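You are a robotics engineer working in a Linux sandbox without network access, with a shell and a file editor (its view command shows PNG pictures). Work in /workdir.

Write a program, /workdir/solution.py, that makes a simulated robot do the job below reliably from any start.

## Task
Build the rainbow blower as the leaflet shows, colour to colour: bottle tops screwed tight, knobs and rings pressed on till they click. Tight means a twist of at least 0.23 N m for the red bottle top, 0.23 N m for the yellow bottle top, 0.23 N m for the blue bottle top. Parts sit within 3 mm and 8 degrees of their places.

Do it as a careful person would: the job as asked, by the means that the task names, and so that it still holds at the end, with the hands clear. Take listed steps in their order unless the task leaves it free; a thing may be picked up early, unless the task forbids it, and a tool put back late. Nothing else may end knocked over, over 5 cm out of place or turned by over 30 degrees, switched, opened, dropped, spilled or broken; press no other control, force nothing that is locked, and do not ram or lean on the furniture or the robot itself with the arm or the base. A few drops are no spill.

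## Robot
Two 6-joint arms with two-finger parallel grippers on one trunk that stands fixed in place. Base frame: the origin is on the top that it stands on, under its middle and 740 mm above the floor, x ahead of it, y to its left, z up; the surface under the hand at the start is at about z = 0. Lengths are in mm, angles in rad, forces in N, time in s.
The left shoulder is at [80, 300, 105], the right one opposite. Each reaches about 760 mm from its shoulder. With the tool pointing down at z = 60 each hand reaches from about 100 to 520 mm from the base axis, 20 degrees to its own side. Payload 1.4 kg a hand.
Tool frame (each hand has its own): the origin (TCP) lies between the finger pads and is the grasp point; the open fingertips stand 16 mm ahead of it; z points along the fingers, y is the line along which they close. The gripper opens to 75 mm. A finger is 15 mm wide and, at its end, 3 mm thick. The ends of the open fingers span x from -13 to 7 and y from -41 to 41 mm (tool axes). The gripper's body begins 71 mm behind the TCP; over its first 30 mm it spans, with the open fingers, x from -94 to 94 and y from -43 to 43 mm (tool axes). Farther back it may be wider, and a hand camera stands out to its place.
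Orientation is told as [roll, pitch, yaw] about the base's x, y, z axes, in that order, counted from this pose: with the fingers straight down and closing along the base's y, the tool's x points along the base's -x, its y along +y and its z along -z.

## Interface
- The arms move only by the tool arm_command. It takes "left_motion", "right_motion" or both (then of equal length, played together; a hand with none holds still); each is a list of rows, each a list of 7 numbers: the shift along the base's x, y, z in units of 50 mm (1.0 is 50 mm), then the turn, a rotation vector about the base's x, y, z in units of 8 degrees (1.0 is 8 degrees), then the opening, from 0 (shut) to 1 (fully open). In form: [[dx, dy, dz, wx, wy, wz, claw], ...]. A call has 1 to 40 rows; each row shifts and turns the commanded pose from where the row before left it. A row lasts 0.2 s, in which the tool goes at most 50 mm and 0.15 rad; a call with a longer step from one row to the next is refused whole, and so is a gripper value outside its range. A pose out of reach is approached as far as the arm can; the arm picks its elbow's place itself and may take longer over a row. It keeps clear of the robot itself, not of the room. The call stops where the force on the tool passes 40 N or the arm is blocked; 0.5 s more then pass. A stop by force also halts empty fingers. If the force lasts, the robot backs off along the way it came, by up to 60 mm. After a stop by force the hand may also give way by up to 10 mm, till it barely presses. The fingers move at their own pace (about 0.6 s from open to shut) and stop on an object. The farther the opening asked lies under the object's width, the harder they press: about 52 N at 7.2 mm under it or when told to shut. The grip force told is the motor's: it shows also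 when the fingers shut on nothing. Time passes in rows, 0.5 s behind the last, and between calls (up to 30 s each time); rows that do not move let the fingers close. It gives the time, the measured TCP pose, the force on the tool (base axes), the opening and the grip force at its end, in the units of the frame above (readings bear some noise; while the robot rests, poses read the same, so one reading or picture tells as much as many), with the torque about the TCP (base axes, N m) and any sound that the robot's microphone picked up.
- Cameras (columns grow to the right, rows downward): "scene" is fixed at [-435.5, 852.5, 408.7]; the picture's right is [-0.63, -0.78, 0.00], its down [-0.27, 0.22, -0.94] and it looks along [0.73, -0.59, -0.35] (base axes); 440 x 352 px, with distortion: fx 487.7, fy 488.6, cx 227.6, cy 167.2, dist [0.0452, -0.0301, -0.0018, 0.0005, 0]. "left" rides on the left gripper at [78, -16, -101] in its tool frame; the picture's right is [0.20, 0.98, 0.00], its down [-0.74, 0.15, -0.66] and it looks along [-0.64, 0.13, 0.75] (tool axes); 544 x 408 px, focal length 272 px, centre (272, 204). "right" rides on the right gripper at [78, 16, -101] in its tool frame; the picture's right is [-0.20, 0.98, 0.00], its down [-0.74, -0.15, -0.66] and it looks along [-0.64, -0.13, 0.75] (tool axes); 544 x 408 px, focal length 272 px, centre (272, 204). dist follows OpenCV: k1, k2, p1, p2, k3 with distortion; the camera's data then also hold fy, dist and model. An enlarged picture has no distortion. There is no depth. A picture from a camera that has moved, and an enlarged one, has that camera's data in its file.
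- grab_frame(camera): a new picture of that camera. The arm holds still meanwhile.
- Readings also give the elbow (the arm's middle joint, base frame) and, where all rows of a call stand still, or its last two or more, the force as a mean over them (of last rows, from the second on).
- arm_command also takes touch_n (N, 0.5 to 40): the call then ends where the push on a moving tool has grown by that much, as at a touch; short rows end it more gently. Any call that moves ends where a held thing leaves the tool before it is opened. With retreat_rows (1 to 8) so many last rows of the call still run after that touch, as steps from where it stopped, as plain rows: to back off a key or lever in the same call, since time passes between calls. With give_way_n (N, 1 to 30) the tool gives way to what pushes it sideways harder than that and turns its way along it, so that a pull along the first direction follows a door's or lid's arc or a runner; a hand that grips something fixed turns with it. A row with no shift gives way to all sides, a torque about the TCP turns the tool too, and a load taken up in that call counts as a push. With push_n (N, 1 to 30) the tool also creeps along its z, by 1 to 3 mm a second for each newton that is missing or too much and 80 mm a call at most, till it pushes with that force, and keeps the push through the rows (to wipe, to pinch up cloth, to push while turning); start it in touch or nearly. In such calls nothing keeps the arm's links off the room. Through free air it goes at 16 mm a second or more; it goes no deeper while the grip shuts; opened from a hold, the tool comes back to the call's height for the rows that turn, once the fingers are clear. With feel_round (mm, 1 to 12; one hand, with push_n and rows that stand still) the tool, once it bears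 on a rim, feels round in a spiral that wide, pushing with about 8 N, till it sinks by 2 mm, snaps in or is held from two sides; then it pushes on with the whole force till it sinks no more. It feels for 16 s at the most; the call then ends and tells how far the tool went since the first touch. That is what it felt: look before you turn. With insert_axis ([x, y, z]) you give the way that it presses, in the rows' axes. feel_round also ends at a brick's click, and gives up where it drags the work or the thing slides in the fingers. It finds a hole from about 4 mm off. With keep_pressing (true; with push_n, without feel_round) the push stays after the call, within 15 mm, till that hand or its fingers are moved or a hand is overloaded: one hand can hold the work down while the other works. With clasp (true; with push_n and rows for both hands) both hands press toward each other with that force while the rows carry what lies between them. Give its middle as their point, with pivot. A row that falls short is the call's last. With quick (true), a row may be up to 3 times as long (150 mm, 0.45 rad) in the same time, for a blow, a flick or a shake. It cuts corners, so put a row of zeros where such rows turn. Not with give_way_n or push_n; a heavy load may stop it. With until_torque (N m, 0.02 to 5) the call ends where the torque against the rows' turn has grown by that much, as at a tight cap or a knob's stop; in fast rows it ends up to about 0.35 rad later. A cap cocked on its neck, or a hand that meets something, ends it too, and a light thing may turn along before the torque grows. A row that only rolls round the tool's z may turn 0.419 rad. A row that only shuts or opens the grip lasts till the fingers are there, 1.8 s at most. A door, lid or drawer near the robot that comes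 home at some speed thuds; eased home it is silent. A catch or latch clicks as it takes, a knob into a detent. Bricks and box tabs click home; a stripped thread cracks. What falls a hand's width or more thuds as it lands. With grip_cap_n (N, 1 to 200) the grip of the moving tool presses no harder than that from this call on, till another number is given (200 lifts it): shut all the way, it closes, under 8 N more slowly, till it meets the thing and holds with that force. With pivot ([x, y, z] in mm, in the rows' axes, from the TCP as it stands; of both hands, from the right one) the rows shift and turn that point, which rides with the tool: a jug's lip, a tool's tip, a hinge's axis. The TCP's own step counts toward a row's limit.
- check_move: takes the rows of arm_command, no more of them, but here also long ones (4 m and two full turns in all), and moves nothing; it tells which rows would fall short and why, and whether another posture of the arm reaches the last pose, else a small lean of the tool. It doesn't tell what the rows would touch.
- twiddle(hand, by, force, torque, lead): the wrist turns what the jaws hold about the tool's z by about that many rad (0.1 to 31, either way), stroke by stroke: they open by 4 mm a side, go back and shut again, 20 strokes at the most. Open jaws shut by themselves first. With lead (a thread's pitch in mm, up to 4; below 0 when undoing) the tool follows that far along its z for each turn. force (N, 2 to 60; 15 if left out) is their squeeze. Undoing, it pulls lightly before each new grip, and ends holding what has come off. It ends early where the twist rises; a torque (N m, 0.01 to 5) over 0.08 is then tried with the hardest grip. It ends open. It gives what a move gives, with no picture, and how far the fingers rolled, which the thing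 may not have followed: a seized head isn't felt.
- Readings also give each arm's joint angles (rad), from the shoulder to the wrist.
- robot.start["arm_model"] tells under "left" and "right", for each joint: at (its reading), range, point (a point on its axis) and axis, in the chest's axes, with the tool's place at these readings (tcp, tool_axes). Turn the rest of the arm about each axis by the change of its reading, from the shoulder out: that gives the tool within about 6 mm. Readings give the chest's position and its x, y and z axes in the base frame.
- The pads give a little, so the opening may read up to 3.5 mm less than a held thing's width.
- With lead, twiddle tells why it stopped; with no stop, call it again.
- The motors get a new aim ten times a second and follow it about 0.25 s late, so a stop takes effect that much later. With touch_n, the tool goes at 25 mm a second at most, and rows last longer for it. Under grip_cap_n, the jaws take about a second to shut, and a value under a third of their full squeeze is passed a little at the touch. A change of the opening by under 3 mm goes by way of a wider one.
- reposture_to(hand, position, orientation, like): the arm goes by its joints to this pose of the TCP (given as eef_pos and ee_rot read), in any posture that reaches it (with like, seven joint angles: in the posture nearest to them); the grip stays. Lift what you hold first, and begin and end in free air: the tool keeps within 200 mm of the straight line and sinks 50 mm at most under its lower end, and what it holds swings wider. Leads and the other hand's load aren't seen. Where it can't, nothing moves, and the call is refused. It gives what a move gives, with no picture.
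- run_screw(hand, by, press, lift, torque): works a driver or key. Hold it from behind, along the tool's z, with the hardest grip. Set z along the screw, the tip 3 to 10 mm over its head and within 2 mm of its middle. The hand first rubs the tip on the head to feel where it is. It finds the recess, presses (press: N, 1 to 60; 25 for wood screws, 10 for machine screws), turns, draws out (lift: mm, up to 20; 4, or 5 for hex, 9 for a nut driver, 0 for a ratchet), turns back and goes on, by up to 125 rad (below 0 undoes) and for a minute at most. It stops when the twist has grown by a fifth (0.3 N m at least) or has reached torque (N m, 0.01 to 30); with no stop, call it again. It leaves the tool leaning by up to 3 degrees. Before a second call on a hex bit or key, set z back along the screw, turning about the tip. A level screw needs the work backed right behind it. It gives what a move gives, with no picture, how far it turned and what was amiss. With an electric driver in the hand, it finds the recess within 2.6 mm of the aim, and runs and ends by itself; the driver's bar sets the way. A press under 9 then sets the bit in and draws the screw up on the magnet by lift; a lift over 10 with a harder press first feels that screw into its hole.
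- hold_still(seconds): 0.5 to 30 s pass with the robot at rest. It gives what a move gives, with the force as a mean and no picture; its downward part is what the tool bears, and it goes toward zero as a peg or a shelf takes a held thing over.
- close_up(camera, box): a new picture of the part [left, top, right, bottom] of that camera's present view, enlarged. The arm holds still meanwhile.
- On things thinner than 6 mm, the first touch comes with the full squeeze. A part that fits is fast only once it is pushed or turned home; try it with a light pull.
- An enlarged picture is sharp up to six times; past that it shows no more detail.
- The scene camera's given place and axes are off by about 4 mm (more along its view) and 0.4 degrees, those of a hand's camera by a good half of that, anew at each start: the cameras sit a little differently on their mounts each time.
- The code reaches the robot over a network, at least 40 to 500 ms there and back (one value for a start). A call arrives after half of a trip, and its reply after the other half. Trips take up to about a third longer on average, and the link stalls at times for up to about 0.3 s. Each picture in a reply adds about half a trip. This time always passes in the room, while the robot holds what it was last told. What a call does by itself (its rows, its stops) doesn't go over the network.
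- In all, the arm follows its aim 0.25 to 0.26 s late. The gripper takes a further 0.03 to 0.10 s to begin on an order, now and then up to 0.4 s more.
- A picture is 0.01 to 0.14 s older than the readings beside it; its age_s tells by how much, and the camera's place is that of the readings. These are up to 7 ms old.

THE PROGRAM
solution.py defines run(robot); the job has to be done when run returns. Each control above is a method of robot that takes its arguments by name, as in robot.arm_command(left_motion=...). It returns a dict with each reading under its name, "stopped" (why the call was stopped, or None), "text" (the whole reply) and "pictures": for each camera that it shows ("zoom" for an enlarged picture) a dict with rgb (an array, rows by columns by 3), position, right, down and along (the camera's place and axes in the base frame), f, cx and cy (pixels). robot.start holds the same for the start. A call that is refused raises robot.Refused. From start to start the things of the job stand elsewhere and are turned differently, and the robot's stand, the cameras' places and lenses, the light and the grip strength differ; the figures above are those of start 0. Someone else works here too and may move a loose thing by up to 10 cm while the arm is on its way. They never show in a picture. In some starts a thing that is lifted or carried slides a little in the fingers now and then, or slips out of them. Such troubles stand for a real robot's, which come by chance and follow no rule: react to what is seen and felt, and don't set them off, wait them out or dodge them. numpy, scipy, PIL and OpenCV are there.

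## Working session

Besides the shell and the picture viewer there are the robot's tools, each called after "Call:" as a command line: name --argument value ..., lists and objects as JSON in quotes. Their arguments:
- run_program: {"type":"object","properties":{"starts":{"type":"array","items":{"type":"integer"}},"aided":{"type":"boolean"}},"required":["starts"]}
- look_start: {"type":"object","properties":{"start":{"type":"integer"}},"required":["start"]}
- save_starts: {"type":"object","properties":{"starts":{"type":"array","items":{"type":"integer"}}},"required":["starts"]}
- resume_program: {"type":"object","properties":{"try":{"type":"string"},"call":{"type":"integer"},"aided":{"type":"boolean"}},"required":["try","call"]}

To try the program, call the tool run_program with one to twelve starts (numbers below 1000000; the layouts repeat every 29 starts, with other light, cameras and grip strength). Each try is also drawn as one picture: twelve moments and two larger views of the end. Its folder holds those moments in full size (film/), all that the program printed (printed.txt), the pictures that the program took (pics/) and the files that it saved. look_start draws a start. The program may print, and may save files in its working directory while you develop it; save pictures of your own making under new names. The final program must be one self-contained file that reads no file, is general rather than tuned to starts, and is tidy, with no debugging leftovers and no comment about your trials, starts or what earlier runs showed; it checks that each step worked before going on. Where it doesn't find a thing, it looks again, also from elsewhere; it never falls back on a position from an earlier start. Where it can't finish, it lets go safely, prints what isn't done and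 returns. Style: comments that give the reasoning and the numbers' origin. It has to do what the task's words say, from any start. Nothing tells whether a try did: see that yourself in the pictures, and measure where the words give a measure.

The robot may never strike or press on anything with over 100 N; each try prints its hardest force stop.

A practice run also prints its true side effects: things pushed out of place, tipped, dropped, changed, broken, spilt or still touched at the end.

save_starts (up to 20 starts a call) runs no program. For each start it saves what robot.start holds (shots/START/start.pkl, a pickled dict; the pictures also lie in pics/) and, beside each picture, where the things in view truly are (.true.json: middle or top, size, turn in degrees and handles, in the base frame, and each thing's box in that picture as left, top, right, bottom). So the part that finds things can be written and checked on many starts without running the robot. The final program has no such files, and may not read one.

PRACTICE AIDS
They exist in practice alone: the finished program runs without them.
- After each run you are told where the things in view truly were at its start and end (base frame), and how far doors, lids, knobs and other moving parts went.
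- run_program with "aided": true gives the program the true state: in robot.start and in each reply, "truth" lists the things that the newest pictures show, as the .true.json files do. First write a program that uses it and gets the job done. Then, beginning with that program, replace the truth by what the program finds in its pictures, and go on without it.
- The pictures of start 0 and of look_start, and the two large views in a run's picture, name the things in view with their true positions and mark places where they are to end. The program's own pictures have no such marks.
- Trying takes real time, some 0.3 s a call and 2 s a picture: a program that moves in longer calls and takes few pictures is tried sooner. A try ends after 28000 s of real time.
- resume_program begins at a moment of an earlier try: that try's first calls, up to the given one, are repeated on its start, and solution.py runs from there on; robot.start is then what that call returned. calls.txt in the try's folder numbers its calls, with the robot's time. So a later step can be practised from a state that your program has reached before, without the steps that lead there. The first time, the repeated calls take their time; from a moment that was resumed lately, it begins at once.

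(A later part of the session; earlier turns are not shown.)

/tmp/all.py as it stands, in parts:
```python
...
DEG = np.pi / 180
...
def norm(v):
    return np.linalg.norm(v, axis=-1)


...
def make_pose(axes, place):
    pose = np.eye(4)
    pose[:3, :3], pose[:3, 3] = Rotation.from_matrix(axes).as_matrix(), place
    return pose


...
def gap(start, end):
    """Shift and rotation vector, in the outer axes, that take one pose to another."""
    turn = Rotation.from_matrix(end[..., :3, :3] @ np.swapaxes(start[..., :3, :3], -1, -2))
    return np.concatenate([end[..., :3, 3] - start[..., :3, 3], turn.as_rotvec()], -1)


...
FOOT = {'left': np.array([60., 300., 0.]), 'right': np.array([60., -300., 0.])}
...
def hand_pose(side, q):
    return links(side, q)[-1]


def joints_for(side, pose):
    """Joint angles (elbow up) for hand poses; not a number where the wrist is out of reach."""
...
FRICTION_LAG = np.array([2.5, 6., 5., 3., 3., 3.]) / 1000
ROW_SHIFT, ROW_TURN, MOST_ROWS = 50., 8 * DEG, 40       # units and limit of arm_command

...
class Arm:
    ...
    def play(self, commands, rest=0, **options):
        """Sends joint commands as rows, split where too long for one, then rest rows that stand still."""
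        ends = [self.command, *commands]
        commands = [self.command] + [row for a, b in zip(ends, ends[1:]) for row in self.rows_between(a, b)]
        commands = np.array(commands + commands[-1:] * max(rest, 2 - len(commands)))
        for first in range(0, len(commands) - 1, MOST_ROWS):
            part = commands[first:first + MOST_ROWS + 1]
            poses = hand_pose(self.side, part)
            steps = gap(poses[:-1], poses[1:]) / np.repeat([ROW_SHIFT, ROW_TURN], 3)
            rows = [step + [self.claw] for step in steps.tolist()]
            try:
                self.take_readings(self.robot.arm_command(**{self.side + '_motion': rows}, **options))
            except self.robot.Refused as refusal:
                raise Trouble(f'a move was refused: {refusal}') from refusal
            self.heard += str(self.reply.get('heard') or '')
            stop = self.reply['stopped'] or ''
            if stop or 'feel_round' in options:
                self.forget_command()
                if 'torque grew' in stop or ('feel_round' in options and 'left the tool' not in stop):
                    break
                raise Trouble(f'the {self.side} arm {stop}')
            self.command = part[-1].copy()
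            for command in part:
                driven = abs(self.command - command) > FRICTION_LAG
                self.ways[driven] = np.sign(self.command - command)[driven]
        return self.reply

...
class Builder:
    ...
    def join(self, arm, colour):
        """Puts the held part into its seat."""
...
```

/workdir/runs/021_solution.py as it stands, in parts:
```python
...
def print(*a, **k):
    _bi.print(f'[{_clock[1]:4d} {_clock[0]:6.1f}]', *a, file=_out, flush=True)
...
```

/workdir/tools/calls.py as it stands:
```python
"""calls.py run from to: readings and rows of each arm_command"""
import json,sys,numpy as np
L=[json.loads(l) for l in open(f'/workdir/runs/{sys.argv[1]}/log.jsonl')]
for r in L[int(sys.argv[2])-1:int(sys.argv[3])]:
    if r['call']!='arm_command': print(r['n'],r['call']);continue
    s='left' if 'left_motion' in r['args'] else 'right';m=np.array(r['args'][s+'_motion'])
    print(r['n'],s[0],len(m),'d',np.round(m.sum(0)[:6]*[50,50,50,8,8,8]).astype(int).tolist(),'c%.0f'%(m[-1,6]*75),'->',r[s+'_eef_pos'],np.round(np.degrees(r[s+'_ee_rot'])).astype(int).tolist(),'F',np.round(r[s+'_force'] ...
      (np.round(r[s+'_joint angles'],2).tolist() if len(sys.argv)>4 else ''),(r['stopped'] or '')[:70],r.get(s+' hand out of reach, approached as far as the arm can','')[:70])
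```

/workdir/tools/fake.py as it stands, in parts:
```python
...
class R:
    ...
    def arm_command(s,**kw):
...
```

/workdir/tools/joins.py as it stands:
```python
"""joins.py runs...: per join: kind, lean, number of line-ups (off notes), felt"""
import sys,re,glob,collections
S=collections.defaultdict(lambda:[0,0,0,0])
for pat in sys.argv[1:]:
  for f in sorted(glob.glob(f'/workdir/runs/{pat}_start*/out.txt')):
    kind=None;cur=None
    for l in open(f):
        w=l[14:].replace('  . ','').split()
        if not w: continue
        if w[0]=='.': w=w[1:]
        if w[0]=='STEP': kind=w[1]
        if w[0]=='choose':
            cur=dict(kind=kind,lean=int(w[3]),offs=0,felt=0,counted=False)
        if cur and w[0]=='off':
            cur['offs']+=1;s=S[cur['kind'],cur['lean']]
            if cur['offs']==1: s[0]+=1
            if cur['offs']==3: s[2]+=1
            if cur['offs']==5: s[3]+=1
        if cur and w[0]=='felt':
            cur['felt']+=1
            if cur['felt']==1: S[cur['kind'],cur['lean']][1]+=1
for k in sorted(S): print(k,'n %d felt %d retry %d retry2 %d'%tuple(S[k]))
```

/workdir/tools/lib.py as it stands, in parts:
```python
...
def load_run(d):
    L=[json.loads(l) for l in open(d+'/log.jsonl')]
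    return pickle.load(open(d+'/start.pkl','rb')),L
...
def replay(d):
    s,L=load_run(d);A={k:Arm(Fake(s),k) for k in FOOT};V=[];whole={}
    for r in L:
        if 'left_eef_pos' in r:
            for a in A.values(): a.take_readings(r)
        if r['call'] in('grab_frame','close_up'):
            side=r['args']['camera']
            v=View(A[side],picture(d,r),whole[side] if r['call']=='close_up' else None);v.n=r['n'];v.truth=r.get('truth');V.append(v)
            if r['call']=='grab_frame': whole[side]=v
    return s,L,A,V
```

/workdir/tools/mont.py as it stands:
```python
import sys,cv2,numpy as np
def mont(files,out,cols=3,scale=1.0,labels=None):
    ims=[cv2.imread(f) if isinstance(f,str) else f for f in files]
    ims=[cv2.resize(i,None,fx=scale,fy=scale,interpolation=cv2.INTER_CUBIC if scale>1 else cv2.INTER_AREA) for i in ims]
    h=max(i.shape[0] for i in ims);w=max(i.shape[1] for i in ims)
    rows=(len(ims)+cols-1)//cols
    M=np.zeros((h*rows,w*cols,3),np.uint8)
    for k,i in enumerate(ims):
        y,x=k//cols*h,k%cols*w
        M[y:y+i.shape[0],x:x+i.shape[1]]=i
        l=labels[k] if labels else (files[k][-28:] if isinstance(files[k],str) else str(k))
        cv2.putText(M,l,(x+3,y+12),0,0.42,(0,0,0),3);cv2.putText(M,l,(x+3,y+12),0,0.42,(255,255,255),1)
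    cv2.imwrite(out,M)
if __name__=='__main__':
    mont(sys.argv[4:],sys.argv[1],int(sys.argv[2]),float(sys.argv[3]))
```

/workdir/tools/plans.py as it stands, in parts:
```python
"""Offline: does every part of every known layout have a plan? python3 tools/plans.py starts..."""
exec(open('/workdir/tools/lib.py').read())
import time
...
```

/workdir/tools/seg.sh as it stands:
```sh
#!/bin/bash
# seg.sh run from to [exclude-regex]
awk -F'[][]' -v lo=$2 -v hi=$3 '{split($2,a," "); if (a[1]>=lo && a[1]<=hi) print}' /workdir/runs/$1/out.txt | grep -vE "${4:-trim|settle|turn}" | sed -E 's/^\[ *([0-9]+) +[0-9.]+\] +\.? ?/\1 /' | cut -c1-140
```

```bash
cd /workdir && python3 tools/mont.py view/a.png 3 0.8 runs/021_start10/p0077.png runs/021_start10/p0078.png runs/021_start14/p0091.png runs/021_start14/p0103.png runs/021_start14/p0114.png runs/021_start14/p0115.png runs/021_start7/p0077.png runs/021_start7/p0082.png runs/021_start14/p0140.png; tools/seg.sh 021_start8 283 312 trim
```

```text
284 gripped 51.5 [0.54, 4.09, -3.12]
288 sight yellow bottle top 1.0 135 [-0.24, -0.7, 0.95, 0.45, -0.44, 0.01]
288 box 0.87 243 [0.75, 0.2, 1.37, 0.3, -0.16, 0.01]
288 off [1.57, -3.01, 41.09] 1.1
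289 settle [-0.17, 0.47, -0.0]
291 sight yellow bottle top 1.0 125 [0.02, -0.13, -0.17, -0.21, -0.08, -0.0]
291 box 0.84 238 [0.39, 0.38, 1.23, 0.33, -0.16, 0.05]
291 off [0.93, -0.24, 33.98] 0.58
292 settle [0.52, -1.07, 0.61]
294 lower [0.07, -0.08, 16.64] [0.4, 1.4, -1.3] 
295 lower [-1.8, 1.86, 14.35] [1.2, 3.0, 1.1] 
296 lower [-1.55, 1.8, 12.52] [3.0, 2.6, 2.6] 
297 lower [-1.7, 1.8, 12.3] [1.5, 1.9, 3.9] 
298 lower [-1.78, 1.81, 11.84] [1.9, 1.5, 4.9] 
299 lower [-1.91, 1.96, 11.59] [1.9, 1.6, 5.3] 
300 felt [-6.38, 0.47, 10.04] [-4.1, -3.6, 9.6]  
302 turn 29 [1.13, 10.11, 3.13] [-1.1, -3.7, 14.5] [-0.36, 0.18, 0.09] 
303 turn 59 [5.14, 13.31, 3.93] [-1.1, -2.8, 12.5] [-0.43, 0.24, 0.09] 
304 turn 88 [10.18, 13.2, 4.02] [-3.7, -5.7, 9.8] [-0.26, 0.16, 0.08] 
305 turn 118 [13.72, 8.51, 3.94] [-1.9, -3.9, 10.3] [-0.24, 0.12, 0.1] 
306 turn 147 [14.92, 2.71, 3.56] [-2.9, -4.4, 10.0] [-0.17, 0.13, 0.08] 
307 turn 164 [14.11, -0.52, 3.58] [-3.1, -4.4, 8.8] [-0.2, 0.09, 0.05] 
310 regrip 4.66 right 22
312 box 0.86 245 [-0.65, -0.21, 0.39, 0.17, -0.24, 0.0]
```

View /workdir/view/a.png

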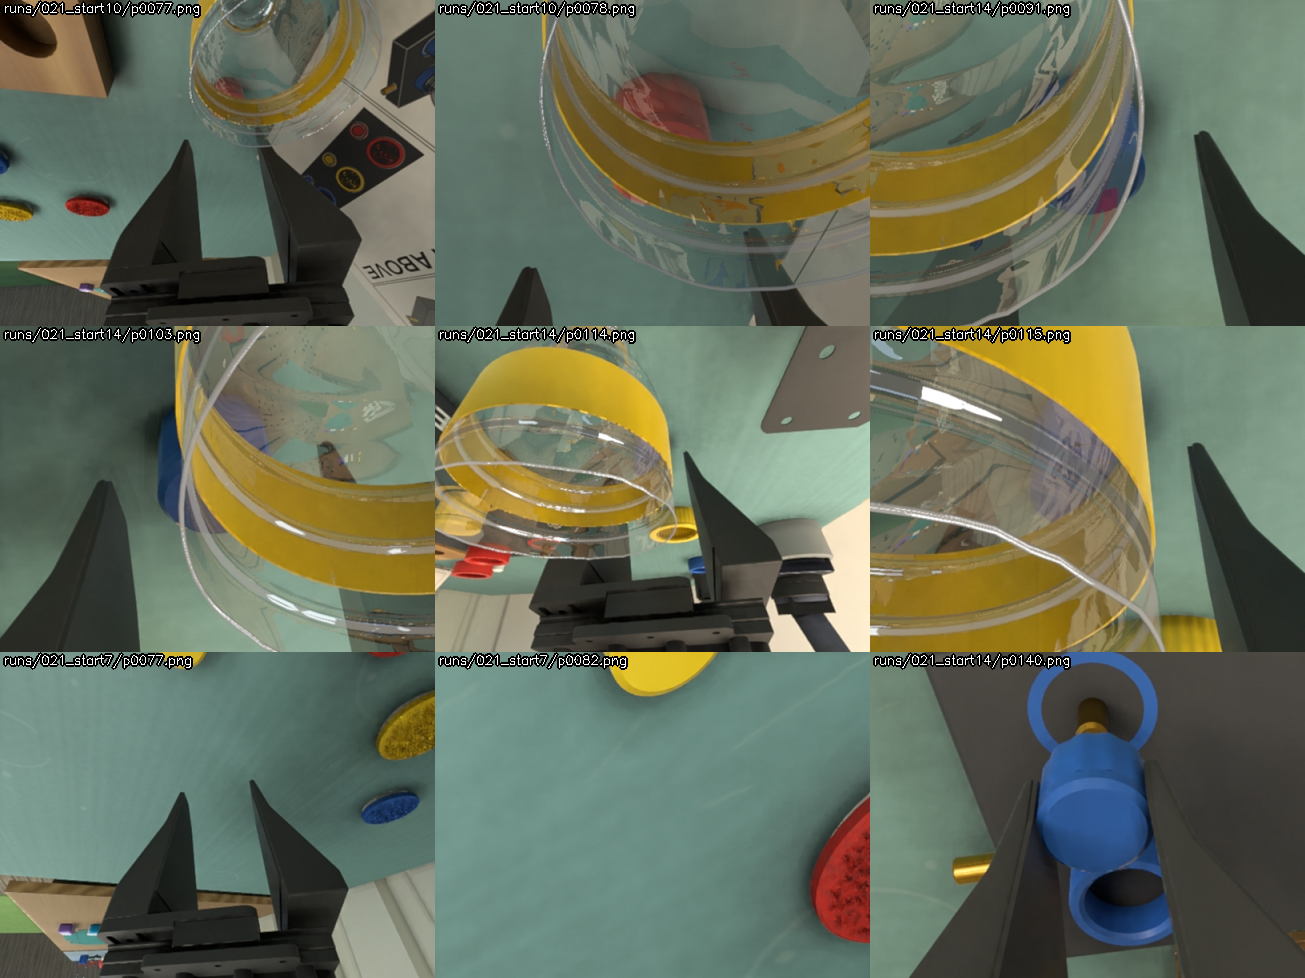

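```bash
cd /workdir && cat tools/lib.py | head -40; cat > /tmp/stiff.py <<'E'
exec(open('/workdir/tools/lib.py').read())
def jac(side,q):
    P=hand_pose(side,q+np.vstack([np.zeros(6),np.eye(6)*1e-4]))
    return gap(P[0],P[1:]).T/1e-4
A=[];B=[];RUN=[]
for d in sorted(glob.glob('/workdir/runs/02[01]_start*')):
    L=[json.loads(l) for l in open(d+'/log.jsonl')]
    last={}
    for r in L:
        if r['call']!='arm_command': continue
        side='left' if 'left_motion' in r['args'] else 'right'
        m=np.array(r['args'][side+'_motion'])
        q=joints_for(side,make_pose(Rotation.from_euler('xyz',r[side+'_ee_rot']).as_matrix(),r[side+'_eef_pos']))
        J=jac(side,q); w=np.r_[np.array(r[side+'_force'])/1000,r[side+'_torque']]
        tau=J.T@w
        step=m[:,:6].sum(0)*np.repeat([50,8*DEG],3)
        if side in last and not r['stopped'] and 'feel_round' not in r['args'] and norm(step[:3])<25 and norm(step[3:])<0.1 and len(m)>=3:
            q0,t0,F0,c0=last[side]
            if max(F0,r[side+'_force'][2])>6 and c0==m[-1,6]:
                dc=np.linalg.solve(J,step)
                A.append(tau-t0);B.append(dc-(q-q0));RUN.append(d)
        last[side]=(q,tau,r[side+'_force'][2],m[-1,6])
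A=np.array(A);B=np.array(B);RUN=np.array(RUN)
print(len(A))
for j in range(6):
    k=-(A[:,j]@B[:,j])/(B[:,j]@B[:,j]); k2=-(A[:,j]@A[:,j])/(A[:,j]@B[:,j])
    print(j,round(k,1),round(k2,1),'corr',np.corrcoef(A[:,j],B[:,j])[0,1].round(3),'sd tau',A[:,j].std().round(2))
for d in sorted(set(RUN)):
    a,b=A[RUN==d],B[RUN==d];print(d[14:],len(a),(-(a*b).sum(0)/(b*b).sum(0)).round(1))
E
timeout 500 python3 /tmp/stiff.py
```

```text
import glob,json,pickle,sys
sys.path.insert(0,'/workdir/tools')
exec(compile(''.join(open(f).read() for f in sorted(glob.glob('/workdir/src/*.py'))),'/tmp/all.py','exec'))
open('/tmp/all.py','w').write(''.join(open(f).read() for f in sorted(glob.glob('/workdir/src/*.py'))))
from mont import mont
np.set_printoptions(precision=2,suppress=True,linewidth=170)
def note(*a): print('  .', *[np.round(x, 2).tolist() if isinstance(x, np.ndarray) else round(x, 2) if isinstance(x, float) else x for x in a])
class Fake:
    def __init__(s,start): s.start=start
def load_run(d):
    L=[json.loads(l) for l in open(d+'/log.jsonl')]
    return pickle.load(open(d+'/start.pkl','rb')),L
def picture(d,r):
    p=dict(list(r['pics'].values())[0]);p['rgb']=cv2.imread(f"{d}/p{r['n']:04d}.png")[...,::-1];return p
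KIND={'tap knob':'knob','check valve':'valve','bottle top':'bottle','terry pad':'pad','clamp ring':'ring'}
def truth_things(T):
    out=[]
    for t in T:
        n=t['name'];c=np.array(t['centre'])
        if n=='air box':
            out.append(Thing('box',None,shift(c[0],c[1],0)@about(Z,t['yaw']*DEG)@shift(-10,22,0)));continue
        for k,v in KIND.items():
            if n.endswith(k):
                th=Thing(v,COLOUR_NAMES.index(n.split()[0]) if v!='valve' else WHITE,shift(c[0],c[1],t['foot_top_z'][0]));th.t=t;out.append(th)
    return out
def all_truth(s,L):
    T={}
    for r in [s]+L:
        for t in r.get('truth') or []: T[(t['name'],tuple(t['centre']))]=t
    return list(T.values())
def draw(view,things,k=1,others=None):
    im=cv2.resize(np.uint8(np.clip(view.rgb[...,::-1],0,255)),None,fx=k,fy=k,interpolation=cv2.INTER_CUBIC)
    cv2.drawContours(im,cv2.findContours(cv2.resize(np.uint8(view.hand),None,fx=k,fy=k),cv2.RETR_LIST,cv2.CHAIN_APPROX_SIMPLE)[0],-1,(255,0,255),1)
    for t in things:
        P=outline(view,t,view.near(t,things if others is None else others))[0]
        for u in view.project(apply(t.pose,P)): cv2.circle(im,tuple(np.int32((u+.5)*k)),0 if k<2 else 1,(0,255,0),-1)
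        if len(P): cv2.putText(im,t.kind,tuple(np.int32(view.project(t.place)*k)),0,.4,(255,255,255))
    return im
def replay(d):
    s,L=load_run(d);A={k:Arm(Fake(s),k) for k in FOOT};V=[];whole={}
970
0 19.4 2224.2 corr -0.095 sd tau 0.32
1 113.4 280.5 corr -0.657 sd tau 1.39
2 78.6 85.6 corr -0.958 sd tau 1.87
3 -12.6 -38.9 corr 0.573 sd tau 0.49
4 14.1 226.1 corr -0.278 sd tau 0.16
5 7.0 29.9 corr -0.524 sd tau 0.1
020_start0 45 [-38.5  87.1  75.4  -8.4  23.6   7.6]
020_start1 40 [  8.9  73.6  80.2 -12.6  -3.3   6. ]
020_start11 44 [ 20.7 113.5  77.4 -13.8  10.9   7.1]
020_start12 59 [ 23.7 107.1  78.5  -4.    9.5   7.8]
020_start13 44 [ 29.5 128.7  71.6 -13.9  15.1   8.5]
020_start15 48 [ 44.7 127.3  78.2 -14.3  12.1   6.4]
020_start19 42 [ 96.8  74.9  86.1 -29.6  14.2   6.1]
020_start21 4 [-267.2  120.4  117.2  -34.3  311.2 -130. ]
020_start3 5 [ 91.6 123.7  88.3  -5.7 -32.4  51.4]
020_start4 33 [-52.4 105.   79.3 -26.4  15.2   6.8]
020_start6 35 [ 25.5 115.9  79.1  -7.2  26.8   7.8]
020_start8 31 [  8.7 102.3  82.  -14.8  11.2   5.5]
021_start10 74 [ 22.1 113.6  73.8 -10.2  12.4   9.6]
021_start14 50 [ -7.9 145.9  84.6 -10.2  11.5   3.3]
021_start16 48 [ 12.5 128.9  83.2 -11.8  25.3   5.7]
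021_start2 40 [ -3.8 135.4  73.   -8.1  26.2   8.8]
021_start21 48 [ 21.  154.6  78.5 -10.5   4.9   4.6]
021_start3 43 [-22.  135.3  77.3 -13.2  28.6   8.3]
021_start4 43 [ 31.  125.6  81.6 -20.5  16.1   6.6]
021_start5 42 [ 41.9 108.2  75.5  -9.4   8.7   7.7]
021_start6 5 [-52.8  -4.5  28.1   6.1  -0.4   7.2]
021_start7 47 [ 26.  137.3  84.6 -11.1  21.5   6.9]
021_start8 49 [ 28.9 129.4  79.6 -18.1  11.1   7.1]
021_start9 51 [  6.6 100.6  74.4 -14.1  10.7   7.4]
```

```bash
cd /workdir && cat >> /tmp/stiff.py <<'E'
np.savez('/tmp/stiff.npz',A=A,B=B)
M=np.linalg.lstsq(B,-A,rcond=None)[0].T
print(M.round(1)); print('resid',(A+B@M.T).std(0),'sd B',B.std(0)*1000)
E
timeout 500 python3 /tmp/stiff.py | tail -8; python3 - <<'E'
import json,numpy as np
L=[json.loads(l) for l in open('/workdir/runs/021_start10/log.jsonl')]
for r in L[105:121]:
    print(r['n'],r['right_force'],r['right_torque'],r['right_joint angles'],[ (t['centre'],t['tilt']) for t in r.get('truth',[]) if t['name']=='red tap knob'], [k for k in r if 'mean' in k])
print(L[109]['text'][:1500])
E
```

```text
021_start9 51 [  6.6 100.6  74.4 -14.1  10.7   7.4]
[[ 17.3  -0.3  -0.   -0.8  -5.7   5.6]
 [ -3.3  26.1  48.5  -3.7 -20.1   2.8]
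 [  1.4   0.4  73.9  -4.7 -17.6  -4.4]
 [ -0.5 -24.4  22.5   4.1 -12.7   1.4]
 [ -2.8   3.3  -1.2  -0.4  13.6  -0.7]
 [  7.3  -2.2  -0.   -0.5   1.    7.2]]
resid [0.32 0.48 0.53 0.35 0.15 0.09] sd B [ 1.55  7.38 22.81 22.38  2.81  7.09]
106 [0.4, 0.1, 0.0] [0.07, 0.0, 0.01] [0.616, -0.25, 0.0, 2.309, 0.361, 1.445, -0.241] [([331.0, -112.0, 59.0], 2)] []
107 [0.6, -0.4, 1.1] [-0.03, 0.04, 0.02] [0.616, -0.246, 0.0, 2.313, 0.358, 1.445, -0.241] [([331.0, -112.0, 57.0], 2)] ['left_mean force', 'right_mean force']
108 [-1.5, -0.4, 4.0] [-0.02, 0.07, 0.04] [0.618, -0.244, 0.0, 2.321, 0.346, 1.445, -0.241] [([331.0, -112.0, 55.0], 3)] ['left_mean force', 'right_mean force']
109 [-0.9, -1.3, 6.5] [-0.05, 0.12, 0.01] [0.618, -0.25, 0.0, 2.33, 0.335, 1.447, -0.239] [([331.0, -112.0, 54.0], 4)] ['left_mean force', 'right_mean force']
110 [-0.4, 0.0, 0.7] [0.03, 0.0, -0.01] [0.618, -0.248, 0.0, 2.368, 0.279, 1.447, -0.236] [([330.0, -113.0, 47.0], 14)] ['left_mean force', 'right_mean force']
111 [-0.8, -0.5, 4.1] [-0.03, 0.05, 0.0] [0.618, -0.25, 0.0, 2.374, 0.276, 1.447, -0.236] [([330.0, -113.0, 46.0], 14)] ['left_mean force', 'right_mean force']
112 [-2.7, -1.8, 7.0] [-0.03, 0.09, -0.03] [0.616, -0.25, 0.0, 2.377, 0.271, 1.445, -0.236] [([330.0, -113.0, 46.0], 14)] ['left_mean force', 'right_mean force']
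113 [-2.7, -3.6, 9.6] [-0.03, 0.06, 0.0] [0.618, -0.255, 0.0, 2.389, 0.258, 1.445, -0.234] [([330.0, -113.0, 45.0], 13)] ['left_mean force', 'right_mean force']
114 [-4.4, -3.5, 9.8] [-0.02, 0.06, 0.01] [0.62, -0.26, 0.0, 2.398, 0.246, 1.445, -0.234] [([330.0, -113.0, 45.0], 13)] ['left_mean force', 'right_mean force']
115 [-6.7, -5.0, 13.6] [0.0, 0.14, 0.01] [0.618, -0.262, 0.0, 2.407, 0.237, 1.442, -0.234] [([330.0, -113.0, 44.0], 12)] ['left_mean force', 'right_mean force']
116 [-7.2, -7.8, 15.9] [0.01, 0.11, 0.01] [0.616, -0.265, 0.0, 2.416, 0.225, 1.438, -0.232] [([330.0, -113.0, 43.0], 10)] ['left_mean force', 'right_mean force']
117 [-8.3, -7.8, 17.9] [-0.01, 0.19, 0.0] [0.614, -0.265, 0.0, 2.421, 0.218, 1.436, -0.234] [([330.0, -113.0, 43.0], 9)] ['left_mean force', 'right_mean force']
118 [-9.9, -8.7, 20.3] [-0.01, 0.18, 0.04] [0.616, -0.262, 0.0, 2.433, 0.204, 1.436, -0.232] [([330.0, -113.0, 43.0], 7)] ['left_mean force', 'right_mean force']
119 [-5.9, -7.1, 7.8] [0.09, -0.01, 0.05] [0.613, -0.267, 0.0, 2.419, 0.22, 1.433, -0.232] [([330.0, -113.0, 43.0], 7)] ['left_mean force', 'right_mean force']
120 [0.5, 1.0, 0.0] [-0.04, 0.0, -0.02] [0.609, -0.25, 0.0, 2.417, 0.215, 1.433, -0.234] [([330.0, -114.0, 43.0], 0)] ['left_mean force', 'right_mean force']
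121 [0.7, 0.6, -1.9] [0.0, -0.05, 0.0] [0.609, -0.281, 0.0, 2.306, 0.365, 1.433, -0.234] [([330.0, -114.0, 43.0], 0)] []
time_s: 202.9
left_eef_pos: [236.2, 300.6, 164.8]
left_ee_rot: [0.001, -0.002, -0.003]
left_force: [0.1, 0.7, -0.4]
left_mean force: [0.24, 0.18, 0.01]
left_torque: [-0.01, 0.0, -0.02]
left_opening: 75.1
left_gripper_force: 0.0
left_joint angles: [-0.002, -0.188, 0.0, 1.836, 1.491, 1.573, -0.003]
left_elbow: [31.2, 300.3, 366.4]
right_eef_pos: [319.9, -102.7, 77.8]
right_ee_rot: [-0.094, -0.745, 0.939]
right_force: [-0.4, 0.0, 0.7]
right_mean force: [-1.68, -1.71, 8.18]
right_torque: [0.03, 0.0, -0.01]
right_opening: 22.6
right_gripper_force: 36.6
right_joint angles: [0.618, -0.248, 0.0, 2.368, 0.279, 1.447, -0.236]
right_elbow: [23.2, -324.9, 360.2]
right joints allow a turn about the tool's z of: [2.443, -1.92]
the right tool went since the first touch: [0.2, 0.2, -8.0]
chest position: [-0.2, 0.1, 105.0]
chest axes: [[1.0, 0.0, 0.0], [0.0, 1.0, 0.0], [0.0, 0.0, 1.0]]
stopped in row 2 (right hand): it sank and bears again, or is held from two sides; the commanded pose is now the measured one
```

```bash
cd /workdir && cat > solution.py <<'E'
import numpy as np
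def run(robot):
    s='right'
    def show(tag,r):
        print(tag,r['time_s'],r[s+'_eef_pos'],r[s+'_ee_rot'],r[s+'_force'],r[s+'_torque'],r.get('heard'),r.get('stopped'),[(t['centre'],t['tilt']) for t in r.get('truth',[]) if t['name'] in('blue tap knob','air box')])
    r=robot.start;show('start',r)
    try:
        r=robot.reposture_to(hand=s,position=r[s+'_eef_pos'],orientation=r[s+'_ee_rot'],like=r[s+'_joint angles']);show('repost',r);print(r['text'][-300:])
    except robot.Refused as e: print('refused',e)
    r=robot.arm_command(right_motion=[[0,0,0,0,0,0,34/75]]*3);show('open',r)
    r=robot.arm_command(right_motion=[[0,0,0.35,0,0,0,34/75]]*2);show('rise35',r)
E
python3 tools/calls.py 021_start14 146 156
```

```text
146 close_up
147 r 2 d [0, 0, -1, 1, -1, 0] c0 -> [288.8, -288.5, 65.0] [1, 10, 22] F [2, 2, 0] op 22.4   
148 r 2 d [0, 0, 0, 0, 0, 0] c0 -> [288.5, -288.0, 52.8] [0, 10, 22] F [-4, 0, 9] op 22.4   
149 r 4 d [-1, 0, -6, 0, 0, 0] c0 -> [288.5, -287.6, 52.5] [0, 11, 22] F [0, 0, 14] op 22.4   
150 r 4 d [0, 0, -4, 0, 0, 0] c0 -> [288.4, -287.4, 52.3] [0, 11, 22] F [2, 0, 16] op 22.4   
151 r 4 d [0, 0, -4, 0, 0, 0] c0 -> [288.0, -287.4, 51.2] [0, 11, 22] F [3, -1, 19] op 22.4   
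152 r 7 d [0, 0, 16, 0, 0, 0] c0 -> [287.8, -287.8, 51.9] [0, 11, 22] F [-4, 0, 5] op 22.4   
153 r 2 d [0, 0, 0, 0, 0, 0] c34 -> [286.8, -288.4, 52.9] [0, 11, 22] F [1, 0, 1] op 33.7   
154 r 2 d [1, -1, 35, 0, 0, 0] c34 -> [294.8, -285.1, 70.6] [1, 10, 22] F [0, 0, -1] op 33.7   
155 grab_frame
156 close_up
```

Call:
resume_program --try "021_start14" --call 148 --aided true

```text
start 14: the program ran to its end; ended at 250 s after 3 calls; force stops 0; side effects: none; picture: runs/022_start14/film.png
truly, at the start (base frame, mm): air box middle [319.0, -203.0, 23.0], turned -88.0 degrees; check valve middle [342.0, 117.0, 14.0], turned 179.0 degrees; red terry pad middle [275.0, -402.0, 7.0], turned -24.0 degrees; check valve middle [421.0, 28.0, 14.0], turned 17.0 degrees; yellow terry pad middle [90.0, -499.0, 7.0], turned -93.0 degrees; check valve middle [75.0, 39.0, 14.0], turned 102.0 degrees; blue terry pad middle [511.0, -413.0, 7.0], turned 12.0 degrees; red tap knob middle [205.0, -427.0, 10.0], turned -82.0 degrees; red bottle top middle [524.0, -175.0, 42.0], turned -155.0 degrees; red clamp ring middle [511.0, 85.0, 11.0], turned 63.0 degrees; yellow tap knob middle [445.0, -378.0, 10.0], turned -86.0 degrees; yellow bottle top middle [182.0, -261.0, 42.0], turned -91.0 degrees; yellow clamp ring middle [146.0, -72.0, 11.0], turned 94.0 degrees; blue tap knob middle [164.0, -196.0, 10.0], turned 171.0 degrees; blue bottle top middle [288.0, 44.0, 42.0], turned 20.0 degrees; blue clamp ring middle [87.0, 144.0, 11.0], turned 119.0 degrees
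truly, at the end (base frame, mm): air box middle [319.0, -203.0, 23.0], turned -88.0 degrees; check valve middle [342.0, 117.0, 14.0], turned 179.0 degrees; red terry pad middle [275.0, -402.0, 7.0], turned -24.0 degrees; check valve middle [421.0, 28.0, 14.0], turned 17.0 degrees; yellow terry pad middle [90.0, -499.0, 7.0], turned -93.0 degrees; check valve middle [75.0, 39.0, 14.0], turned 102.0 degrees; blue terry pad middle [511.0, -413.0, 7.0], turned 12.0 degrees; red tap knob middle [205.0, -427.0, 10.0], turned -82.0 degrees; red bottle top middle [524.0, -175.0, 42.0], turned -155.0 degrees; red clamp ring middle [511.0, 85.0, 11.0], turned 63.0 degrees; yellow tap knob middle [282.0, -194.0, 42.0], turned -54.0 degrees; yellow bottle top middle [182.0, -261.0, 42.0], turned -91.0 degrees; yellow clamp ring middle [146.0, -72.0, 11.0], turned 94.0 degrees; blue tap knob middle [285.0, -289.0, 43.0], turned 104.0 degrees; blue bottle top middle [288.0, 44.0, 42.0], turned 20.0 degrees; blue clamp ring middle [87.0, 144.0, 11.0], turned 119.0 degrees
start 246.3 [288.5, -287.8, 52.8] [0.007, 0.183, 0.382] [-3.7, -0.4, 8.8] [0.05, -0.18, 0.07] None None [([319.0, -203.0, 23.0], 0), ([286.0, -289.0, 43.0], 8)]
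repost 247.1 [287.0, -288.5, 54.4] [0.003, 0.188, 0.384] [-1.3, 0.8, 1.5] [0.03, -0.08, -0.05] None None [([319.0, -203.0, 23.0], 0), ([286.0, -289.0, 43.0], 8)]
[-1.3, 0.8, 1.5]
right_torque: [0.03, -0.08, -0.05]
right_opening: 22.5
right_gripper_force: 34.8
right_joint angles: [0.129, 0.204, 0.0, 1.936, 1.185, 1.614, -0.251]
right_elbow: [131.9, -289.5, 366.0]
chest position: [0.2, 0.1, 105.0]
chest axes: [[1.0, 0.0, 0.0], [0.0, 1.0, 0.0], [0.0, 0.0, 1.0]]
open 248.5 [286.9, -288.2, 54.1] [0.005, 0.189, 0.386] [-0.4, -0.5, 0.6] [-0.02, 0.02, 0.01] None None [([319.0, -203.0, 23.0], 0), ([285.0, -289.0, 43.0], 0)]
rise35 249.5 [287.4, -288.2, 85.8] [0.005, 0.192, 0.386] [-0.2, 0.4, -2.0] [-0.01, -0.03, -0.01] None None [([319.0, -203.0, 23.0], 0), ([285.0, -289.0, 43.0], 0)]
```

```bash
cd /workdir && cat > /tmp/sag.py <<'E'
exec(open('/workdir/tools/lib.py').read())
rows=[]
for d in sorted(glob.glob('/workdir/runs/02[01]_start*')):
    s,L=load_run(d);out=[]
    for side in FOOT:
        c=None;first=True
        for r in L:
            if r['call']!='arm_command' or side+'_motion' not in r['args']: continue
            m=np.array(r['args'][side+'_motion']);p=np.array(r[side+'_eef_pos'])
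            if first: c=np.array(s[side+'_eef_pos'],float);first=False
            if r['stopped']: c=p.copy();continue
            if 'feel_round' in r['args'] or any('out of reach' in k for k in r): c=None
            if c is None: continue
            c=c+m.sum(0)[:3]*50
            if norm(r[side+'_force'])<3 and len(m)>=2 and not np.any(m[-1,:6]):
                out.append((norm(p[:2]-FOOT[side][:2]),*(p-c),np.sign(m.sum(0)[2])))
    o=np.array(out)
    print(d[14:],len(o),*['r<%d: %.1f+-%.1f'%(b,o[k,3].mean(),o[k,3].std()) for a,b in((0,250),(250,350),(350,450),(450,700)) for k in [(o[:,0]>a)&(o[:,0]<b)] if k.any()])
E
timeout 500 python3 /tmp/sag.py
```

```text
020_start0 143 r<250: 0.7+-1.9 r<350: 0.8+-2.4 r<450: 2.8+-2.3
020_start1 219 r<250: 1.3+-1.5 r<350: 2.2+-2.3 r<450: 3.1+-3.6 r<700: 0.7+-4.0
020_start11 148 r<250: 1.0+-1.7 r<350: 1.2+-2.8 r<450: 0.9+-4.1 r<700: -0.3+-6.9
020_start12 108 r<250: 1.5+-1.7 r<350: 1.8+-2.5 r<450: 4.3+-1.6 r<700: 1.5+-4.4
020_start13 240 r<250: 1.8+-1.8 r<350: 1.9+-3.1 r<450: 1.8+-3.6 r<700: 2.8+-3.8
020_start15 91 r<250: 2.2+-1.6 r<350: 1.2+-2.2 r<450: 2.7+-3.7 r<700: 75.1+-42.9
020_start19 206 r<250: 1.9+-1.7 r<350: 1.9+-2.5 r<450: 3.4+-5.1 r<700: 0.4+-5.6
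020_start21 39 r<250: 1.2+-0.8 r<350: -0.3+-1.2 r<450: 3.0+-3.0 r<700: 1.6+-5.8
020_start3 47 r<250: 1.4+-2.4 r<350: 1.7+-2.7 r<450: -1.3+-2.3 r<700: 0.6+-6.3
020_start4 161 r<250: 0.8+-2.4 r<350: 1.3+-1.9 r<450: -0.7+-5.7 r<700: 1.2+-4.7
020_start6 172 r<250: 1.3+-2.0 r<350: 2.4+-2.9 r<450: 2.5+-3.6 r<700: 3.6+-4.1
020_start8 107 r<250: 0.3+-1.0 r<350: 0.8+-2.0 r<450: 1.1+-3.4 r<700: -0.3+-5.2
021_start10 252 r<250: 1.3+-1.5 r<350: 1.6+-2.4 r<450: 2.2+-3.4 r<700: 0.4+-5.3
021_start14 105 r<250: 0.8+-1.4 r<350: -0.3+-2.0 r<450: 2.7+-2.2 r<700: 2.6+-4.3
021_start16 182 r<250: 2.4+-2.0 r<350: 2.3+-3.6 r<450: 0.6+-3.7 r<700: 2.2+-3.8
021_start2 195 r<250: 1.0+-1.8 r<350: 1.5+-2.3 r<450: 2.1+-1.6 r<700: 0.5+-5.2
021_start21 249 r<250: 1.0+-1.9 r<350: 1.7+-2.8 r<450: 2.4+-3.8 r<700: 1.2+-5.5
021_start3 108 r<250: 0.5+-1.7 r<350: 0.9+-2.4 r<450: 1.5+-3.8 r<700: 1.1+-5.7
021_start4 196 r<250: 1.3+-1.8 r<350: 1.6+-2.9 r<450: 2.5+-5.3 r<700: 5.9+-1.8
021_start5 211 r<250: 0.8+-1.8 r<350: 0.4+-2.6 r<450: 1.9+-3.2 r<700: 2.1+-5.4
021_start6 60 r<250: 0.1+-3.5 r<350: 0.4+-1.6 r<450: 4.6+-1.8 r<700: -1.5+-5.4
021_start7 242 r<250: 2.1+-1.3 r<350: 2.2+-2.4 r<450: 3.2+-3.5 r<700: 3.6+-4.6
021_start8 168 r<250: 1.3+-1.1 r<350: 2.5+-2.2 r<450: 2.9+-3.3 r<700: 1.8+-5.2
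021_start9 274 r<250: 3.1+-3.7 r<350: 2.2+-2.6 r<450: 2.9+-4.4 r<700: 5.8+-7.7
```

```bash
cd /workdir && cat > /tmp/bj.py <<'E'
import json,glob,re,numpy as np,sys
K=sys.argv[1];NAME={'bottle':' bottle top','knob':' tap knob','ring':' clamp ring','pad':' terry pad'}[K];H={'bottle':42,'knob':10,'ring':10.5,'pad':6.5}[K]
for d in sorted(glob.glob('/workdir/runs/02[01]_start*')):
    L=[json.loads(l) for l in open(d+'/log.jsonl')]
    ev=[]
    for l in open(d+'/out.txt'):
        m=re.match(r'\[ *(\d+) +[\d.]+\] +\. (\w+) (.*)',l)
        if m: ev.append((int(m[1]),m[2],m[3]))
    kind=None;out=[]
    for i,(n,w,t) in enumerate(ev):
        if w=='STEP': kind,col=t.split()
        if kind!=K: continue
        if w in('lower','felt') and ev[i+1][1]!='lower':
            v=json.loads(t[:t.index(']')+1]);F=json.loads(t[t.index(']')+1:].strip().split(']')[0]+']')
            z=[np.mean(q['foot_top_z'])-H-32 for q in L[n-1].get('truth') or [] if q['name']==col+NAME]
            if v[2]<100 and z: out.append('%d%s %.1f F%.0f T%.1f'%(n,w[0],v[2],F[2],z[0]))
    print(d[14:].replace('_start',' '),' | '.join(out))
E
python3 /tmp/bj.py bottle
```

```text
020 0 258l 7.1 F8 T9.0 | 370l 0.8 F5 T-31.5 | 398l 7.6 F7 T9.0 | 508l 6.9 F9 T9.0
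020 1 243l 7.0 F5 T9.0 | 345l 8.1 F6 T9.5 | 472l 6.6 F7 T9.0
020 11 289l 7.7 F7 T9.0 | 411l 6.9 F6 T10.0 | 545l 8.4 F6 T10.0
020 12 265l 8.8 F7 T9.5 | 371l 7.9 F7 T9.0 | 476l 8.0 F7 T9.0
020 13 248l 7.0 F6 T9.0 | 375l 9.7 F6 T10.5 | 495l 8.8 F8 T9.0
020 15 350l 2.8 F5 T-30.5 | 381l 8.8 F6 T9.0 | 482l 6.9 F10 T9.0 | 592l 6.1 F7 T9.0
020 19 255l 1.1 F4 T-31.5 | 282l 10.1 F6 T12.0 | 389l 7.1 F8 T9.0 | 512l 8.4 F7 T9.0
020 21 
020 3 
020 4 252l 7.7 F6 T9.5 | 375l 7.2 F9 T9.0 | 485l -1.9 F4 T-48.0 | 508l -6.4 F1 T2.5
020 6 297l 6.6 F8 T9.0 | 398l -6.1 F1 T2.5 | 427l -7.7 F2 T1.5 | 463l 7.7 F6 T9.0
020 8 332l 42.0 F5 T9.0 | 371l 6.8 F7 T9.0
021 10 316l 8.8 F9 T9.5 | 419l 7.8 F7 T9.0 | 525l 7.6 F6 T9.0
021 14 331l 7.7 F8 T9.0 | 427l 7.8 F8 T9.0 | 529l 18.4 F0 T20.0 | 538f 6.4 F7 T9.0
021 16 256l 8.0 F6 T9.0 | 363l 7.7 F8 T9.5 | 468l 12.3 F8 T13.5 | 469f 5.8 F9 T9.0
021 2 254l 7.8 F7 T9.0 | 352l 7.0 F6 T9.0 | 447l 7.1 F9 T9.0
021 21 273l 6.8 F7 T9.0 | 381l 7.7 F8 T9.0 | 487l 6.2 F6 T9.0
021 3 260l 11.9 F3 T12.5 | 272f 5.2 F11 T9.0 | 390l 8.4 F6 T9.0 | 491l 7.6 F7 T9.0
021 4 264l 8.0 F6 T10.5 | 384l 7.0 F9 T9.0 | 488l 8.6 F6 T9.5
021 5 246l 9.1 F7 T9.0 | 354l 13.1 F7 T14.0 | 355f 12.0 F13 T13.5 | 372f 6.8 F8 T9.0 | 516l 8.4 F7 T9.0
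021 6 
021 7 256l 7.5 F9 T9.0 | 354l 12.8 F8 T14.0 | 355f 7.5 F4 T9.0 | 459l 8.1 F8 T9.5
021 8 299l 11.6 F5 T13.5 | 300f 10.0 F10 T13.0 | 348l 9.3 F7 T9.0 | 475l 7.1 F6 T9.0 | 598l 7.9 F6 T9.0
021 9 263l 7.3 F6 T9.0 | 370l 9.0 F7 T9.0 | 481l 8.4 F6 T9.0
```

```bash
cd /workdir && cat > /tmp/tl.py <<'E'
import json,glob,re,numpy as np,sys
for d in sorted(glob.glob('/workdir/runs/02[01]_start*')):
    out=[];cur=None
    for l in open(d+'/out.txt'):
        m=re.match(r'\[ *(\d+) +[\d.]+\] +\. (\w+) (.*)',l)
        if not m: continue
        if m[2]=='turn':
            a=int(m[3].split()[0]);v=json.loads(m[3][m[3].index('['):m[3].index(']')+1])
            if cur is None: cur=[a,0,np.array(v[:2]),0];out.append(cur)
            cur[1]=max(cur[1],np.hypot(*v[:2]))
        elif m[2] in('gripped',): cur=None
    print(d[14:].replace('_start',' '),' '.join(('*' if c[0]<40 else '')+'%.1f'%c[1] for c in out))
E
python3 /tmp/tl.py; python3 tools/joins.py 020 021 | tail -32
```

```text
020 0 *3.3 3.6 3.9 4.2 *3.5 3.5 4.5 3.0 *4.7 3.4 2.9 2.2
020 1 *6.0 3.5 4.7 5.8 *6.0 4.0 1.5 2.2 0.5 *10.1 2.5 2.9 3.2
020 11 *8.4 4.7 1.9 3.5 1.8 *10.0 6.3 7.0 6.1 3.7 2.7 *5.4 4.9 6.2 4.5 3.2
020 12 *7.8 3.7 4.6 3.7 *3.8 2.7 3.1 2.0 *1.9 1.7 2.2 1.6
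020 13 *5.9 3.4 2.3 4.7 5.6 *6.7 4.5 4.2 4.8 8.6 *7.5 2.5 4.7 2.9 2.1
020 15 *4.3 1.8 3.6 3.0 *2.1 2.0 1.6 4.3 *5.7 4.5 5.9 3.0 1.5
020 19 *5.2 6.4 5.5 2.5 *9.0 5.3 8.7 5.9 5.0 *4.1 1.8 3.0 1.3
020 21 
020 3 
020 4 *7.3 8.0 5.3 4.1 5.3 *4.0 5.9 8.0 2.1
020 6 *5.5 4.9 5.9 2.2 *7.1 7.6 7.0 9.2 3.5
020 8 *6.8 6.3 4.8 6.5 *4.0 3.1 4.9 4.8
021 10 *5.1 3.8 4.9 3.1 *3.5 4.7 3.6 1.7 *8.2 3.0 3.0 3.2
021 14 *3.0 2.1 5.1 2.5 *4.4 3.7 5.9 3.6 *7.2 6.1 7.0 7.7
021 16 *2.9 6.2 2.7 3.2 *5.1 4.7 5.5 3.3 *4.3 7.0 5.3 4.1
021 2 *5.9 6.2 6.6 3.4 *6.5 4.3 6.9 2.7 *6.2 5.1 3.8 2.4
021 21 *3.0 2.9 3.4 3.4 *5.2 3.8 5.2 3.2 *4.7 2.3 5.9 6.1
021 3 *8.3 2.2 3.2 6.3 *5.2 2.5 3.3 2.4 *6.9 3.1 3.0 3.0
021 4 *7.7 6.1 3.9 5.3 4.2 *2.8 6.1 6.5 2.7 *7.6 2.1 4.9 3.8
021 5 *7.5 3.9 5.3 4.0 *17.9 8.0 7.3 10.0 9.7 *5.3 1.9 2.0 4.9 1.3
021 6 
021 7 *3.4 4.3 4.3 2.8 *5.3 4.5 3.6 2.4 *4.1 2.4 3.0 2.2
021 8 *16.7 *13.1 9.8 6.5 9.2 4.8 *10.0 4.7 4.0 3.3 2.0 *6.8 8.4 5.8 7.3
021 9 *6.9 11.2 8.5 9.3 *8.3 4.0 4.9 1.4 *5.2 5.2 1.6 4.9 4.8
('bottle', 0) n 8 felt 2 retry 1 retry2 0
('bottle', 8) n 10 felt 1 retry 0 retry2 0
('bottle', 15) n 10 felt 0 retry 0 retry2 0
('bottle', 22) n 19 felt 1 retry 1 retry2 0
('bottle', 30) n 8 felt 2 retry 1 retry2 0
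('bottle', 38) n 6 felt 0 retry 0 retry2 0
('bottle', 45) n 1 felt 0 retry 0 retry2 0
('knob', 0) n 4 felt 1 retry 1 retry2 0
('knob', 8) n 12 felt 2 retry 3 retry2 0
('knob', 15) n 47 felt 10 retry 4 retry2 1
('knob', 22) n 4 felt 2 retry 1 retry2 0
('knob', 30) n 1 felt 1 retry 1 retry2 0
('knob', 38) n 3 felt 2 retry 1 retry2 1
('pad', 8) n 2 felt 1 retry 0 retry2 0
('pad', 15) n 33 felt 5 retry 0 retry2 0
('pad', 22) n 11 felt 3 retry 0 retry2 0
('pad', 30) n 7 felt 4 retry 0 retry2 0
('pad', 38) n 1 felt 1 retry 1 retry2 0
('ring', 15) n 22 felt 0 retry 0 retry2 0
('ring', 22) n 12 felt 1 retry 0 retry2 0
('ring', 30) n 6 felt 0 retry 0 retry2 0
('ring', 38) n 3 felt 2 retry 0 retry2 0
('valve', 0) n 2 felt 0 retry 0 retry2 0
('valve', 8) n 8 felt 0 retry 0 retry2 0
('valve', 15) n 40 felt 2 retry 1 retry2 0
('valve', 22) n 8 felt 0 retry 0 retry2 0
('valve', 30) n 4 felt 0 retry 0 retry2 0
('valve', 38) n 1 felt 0 retry 0 retry2 0
```

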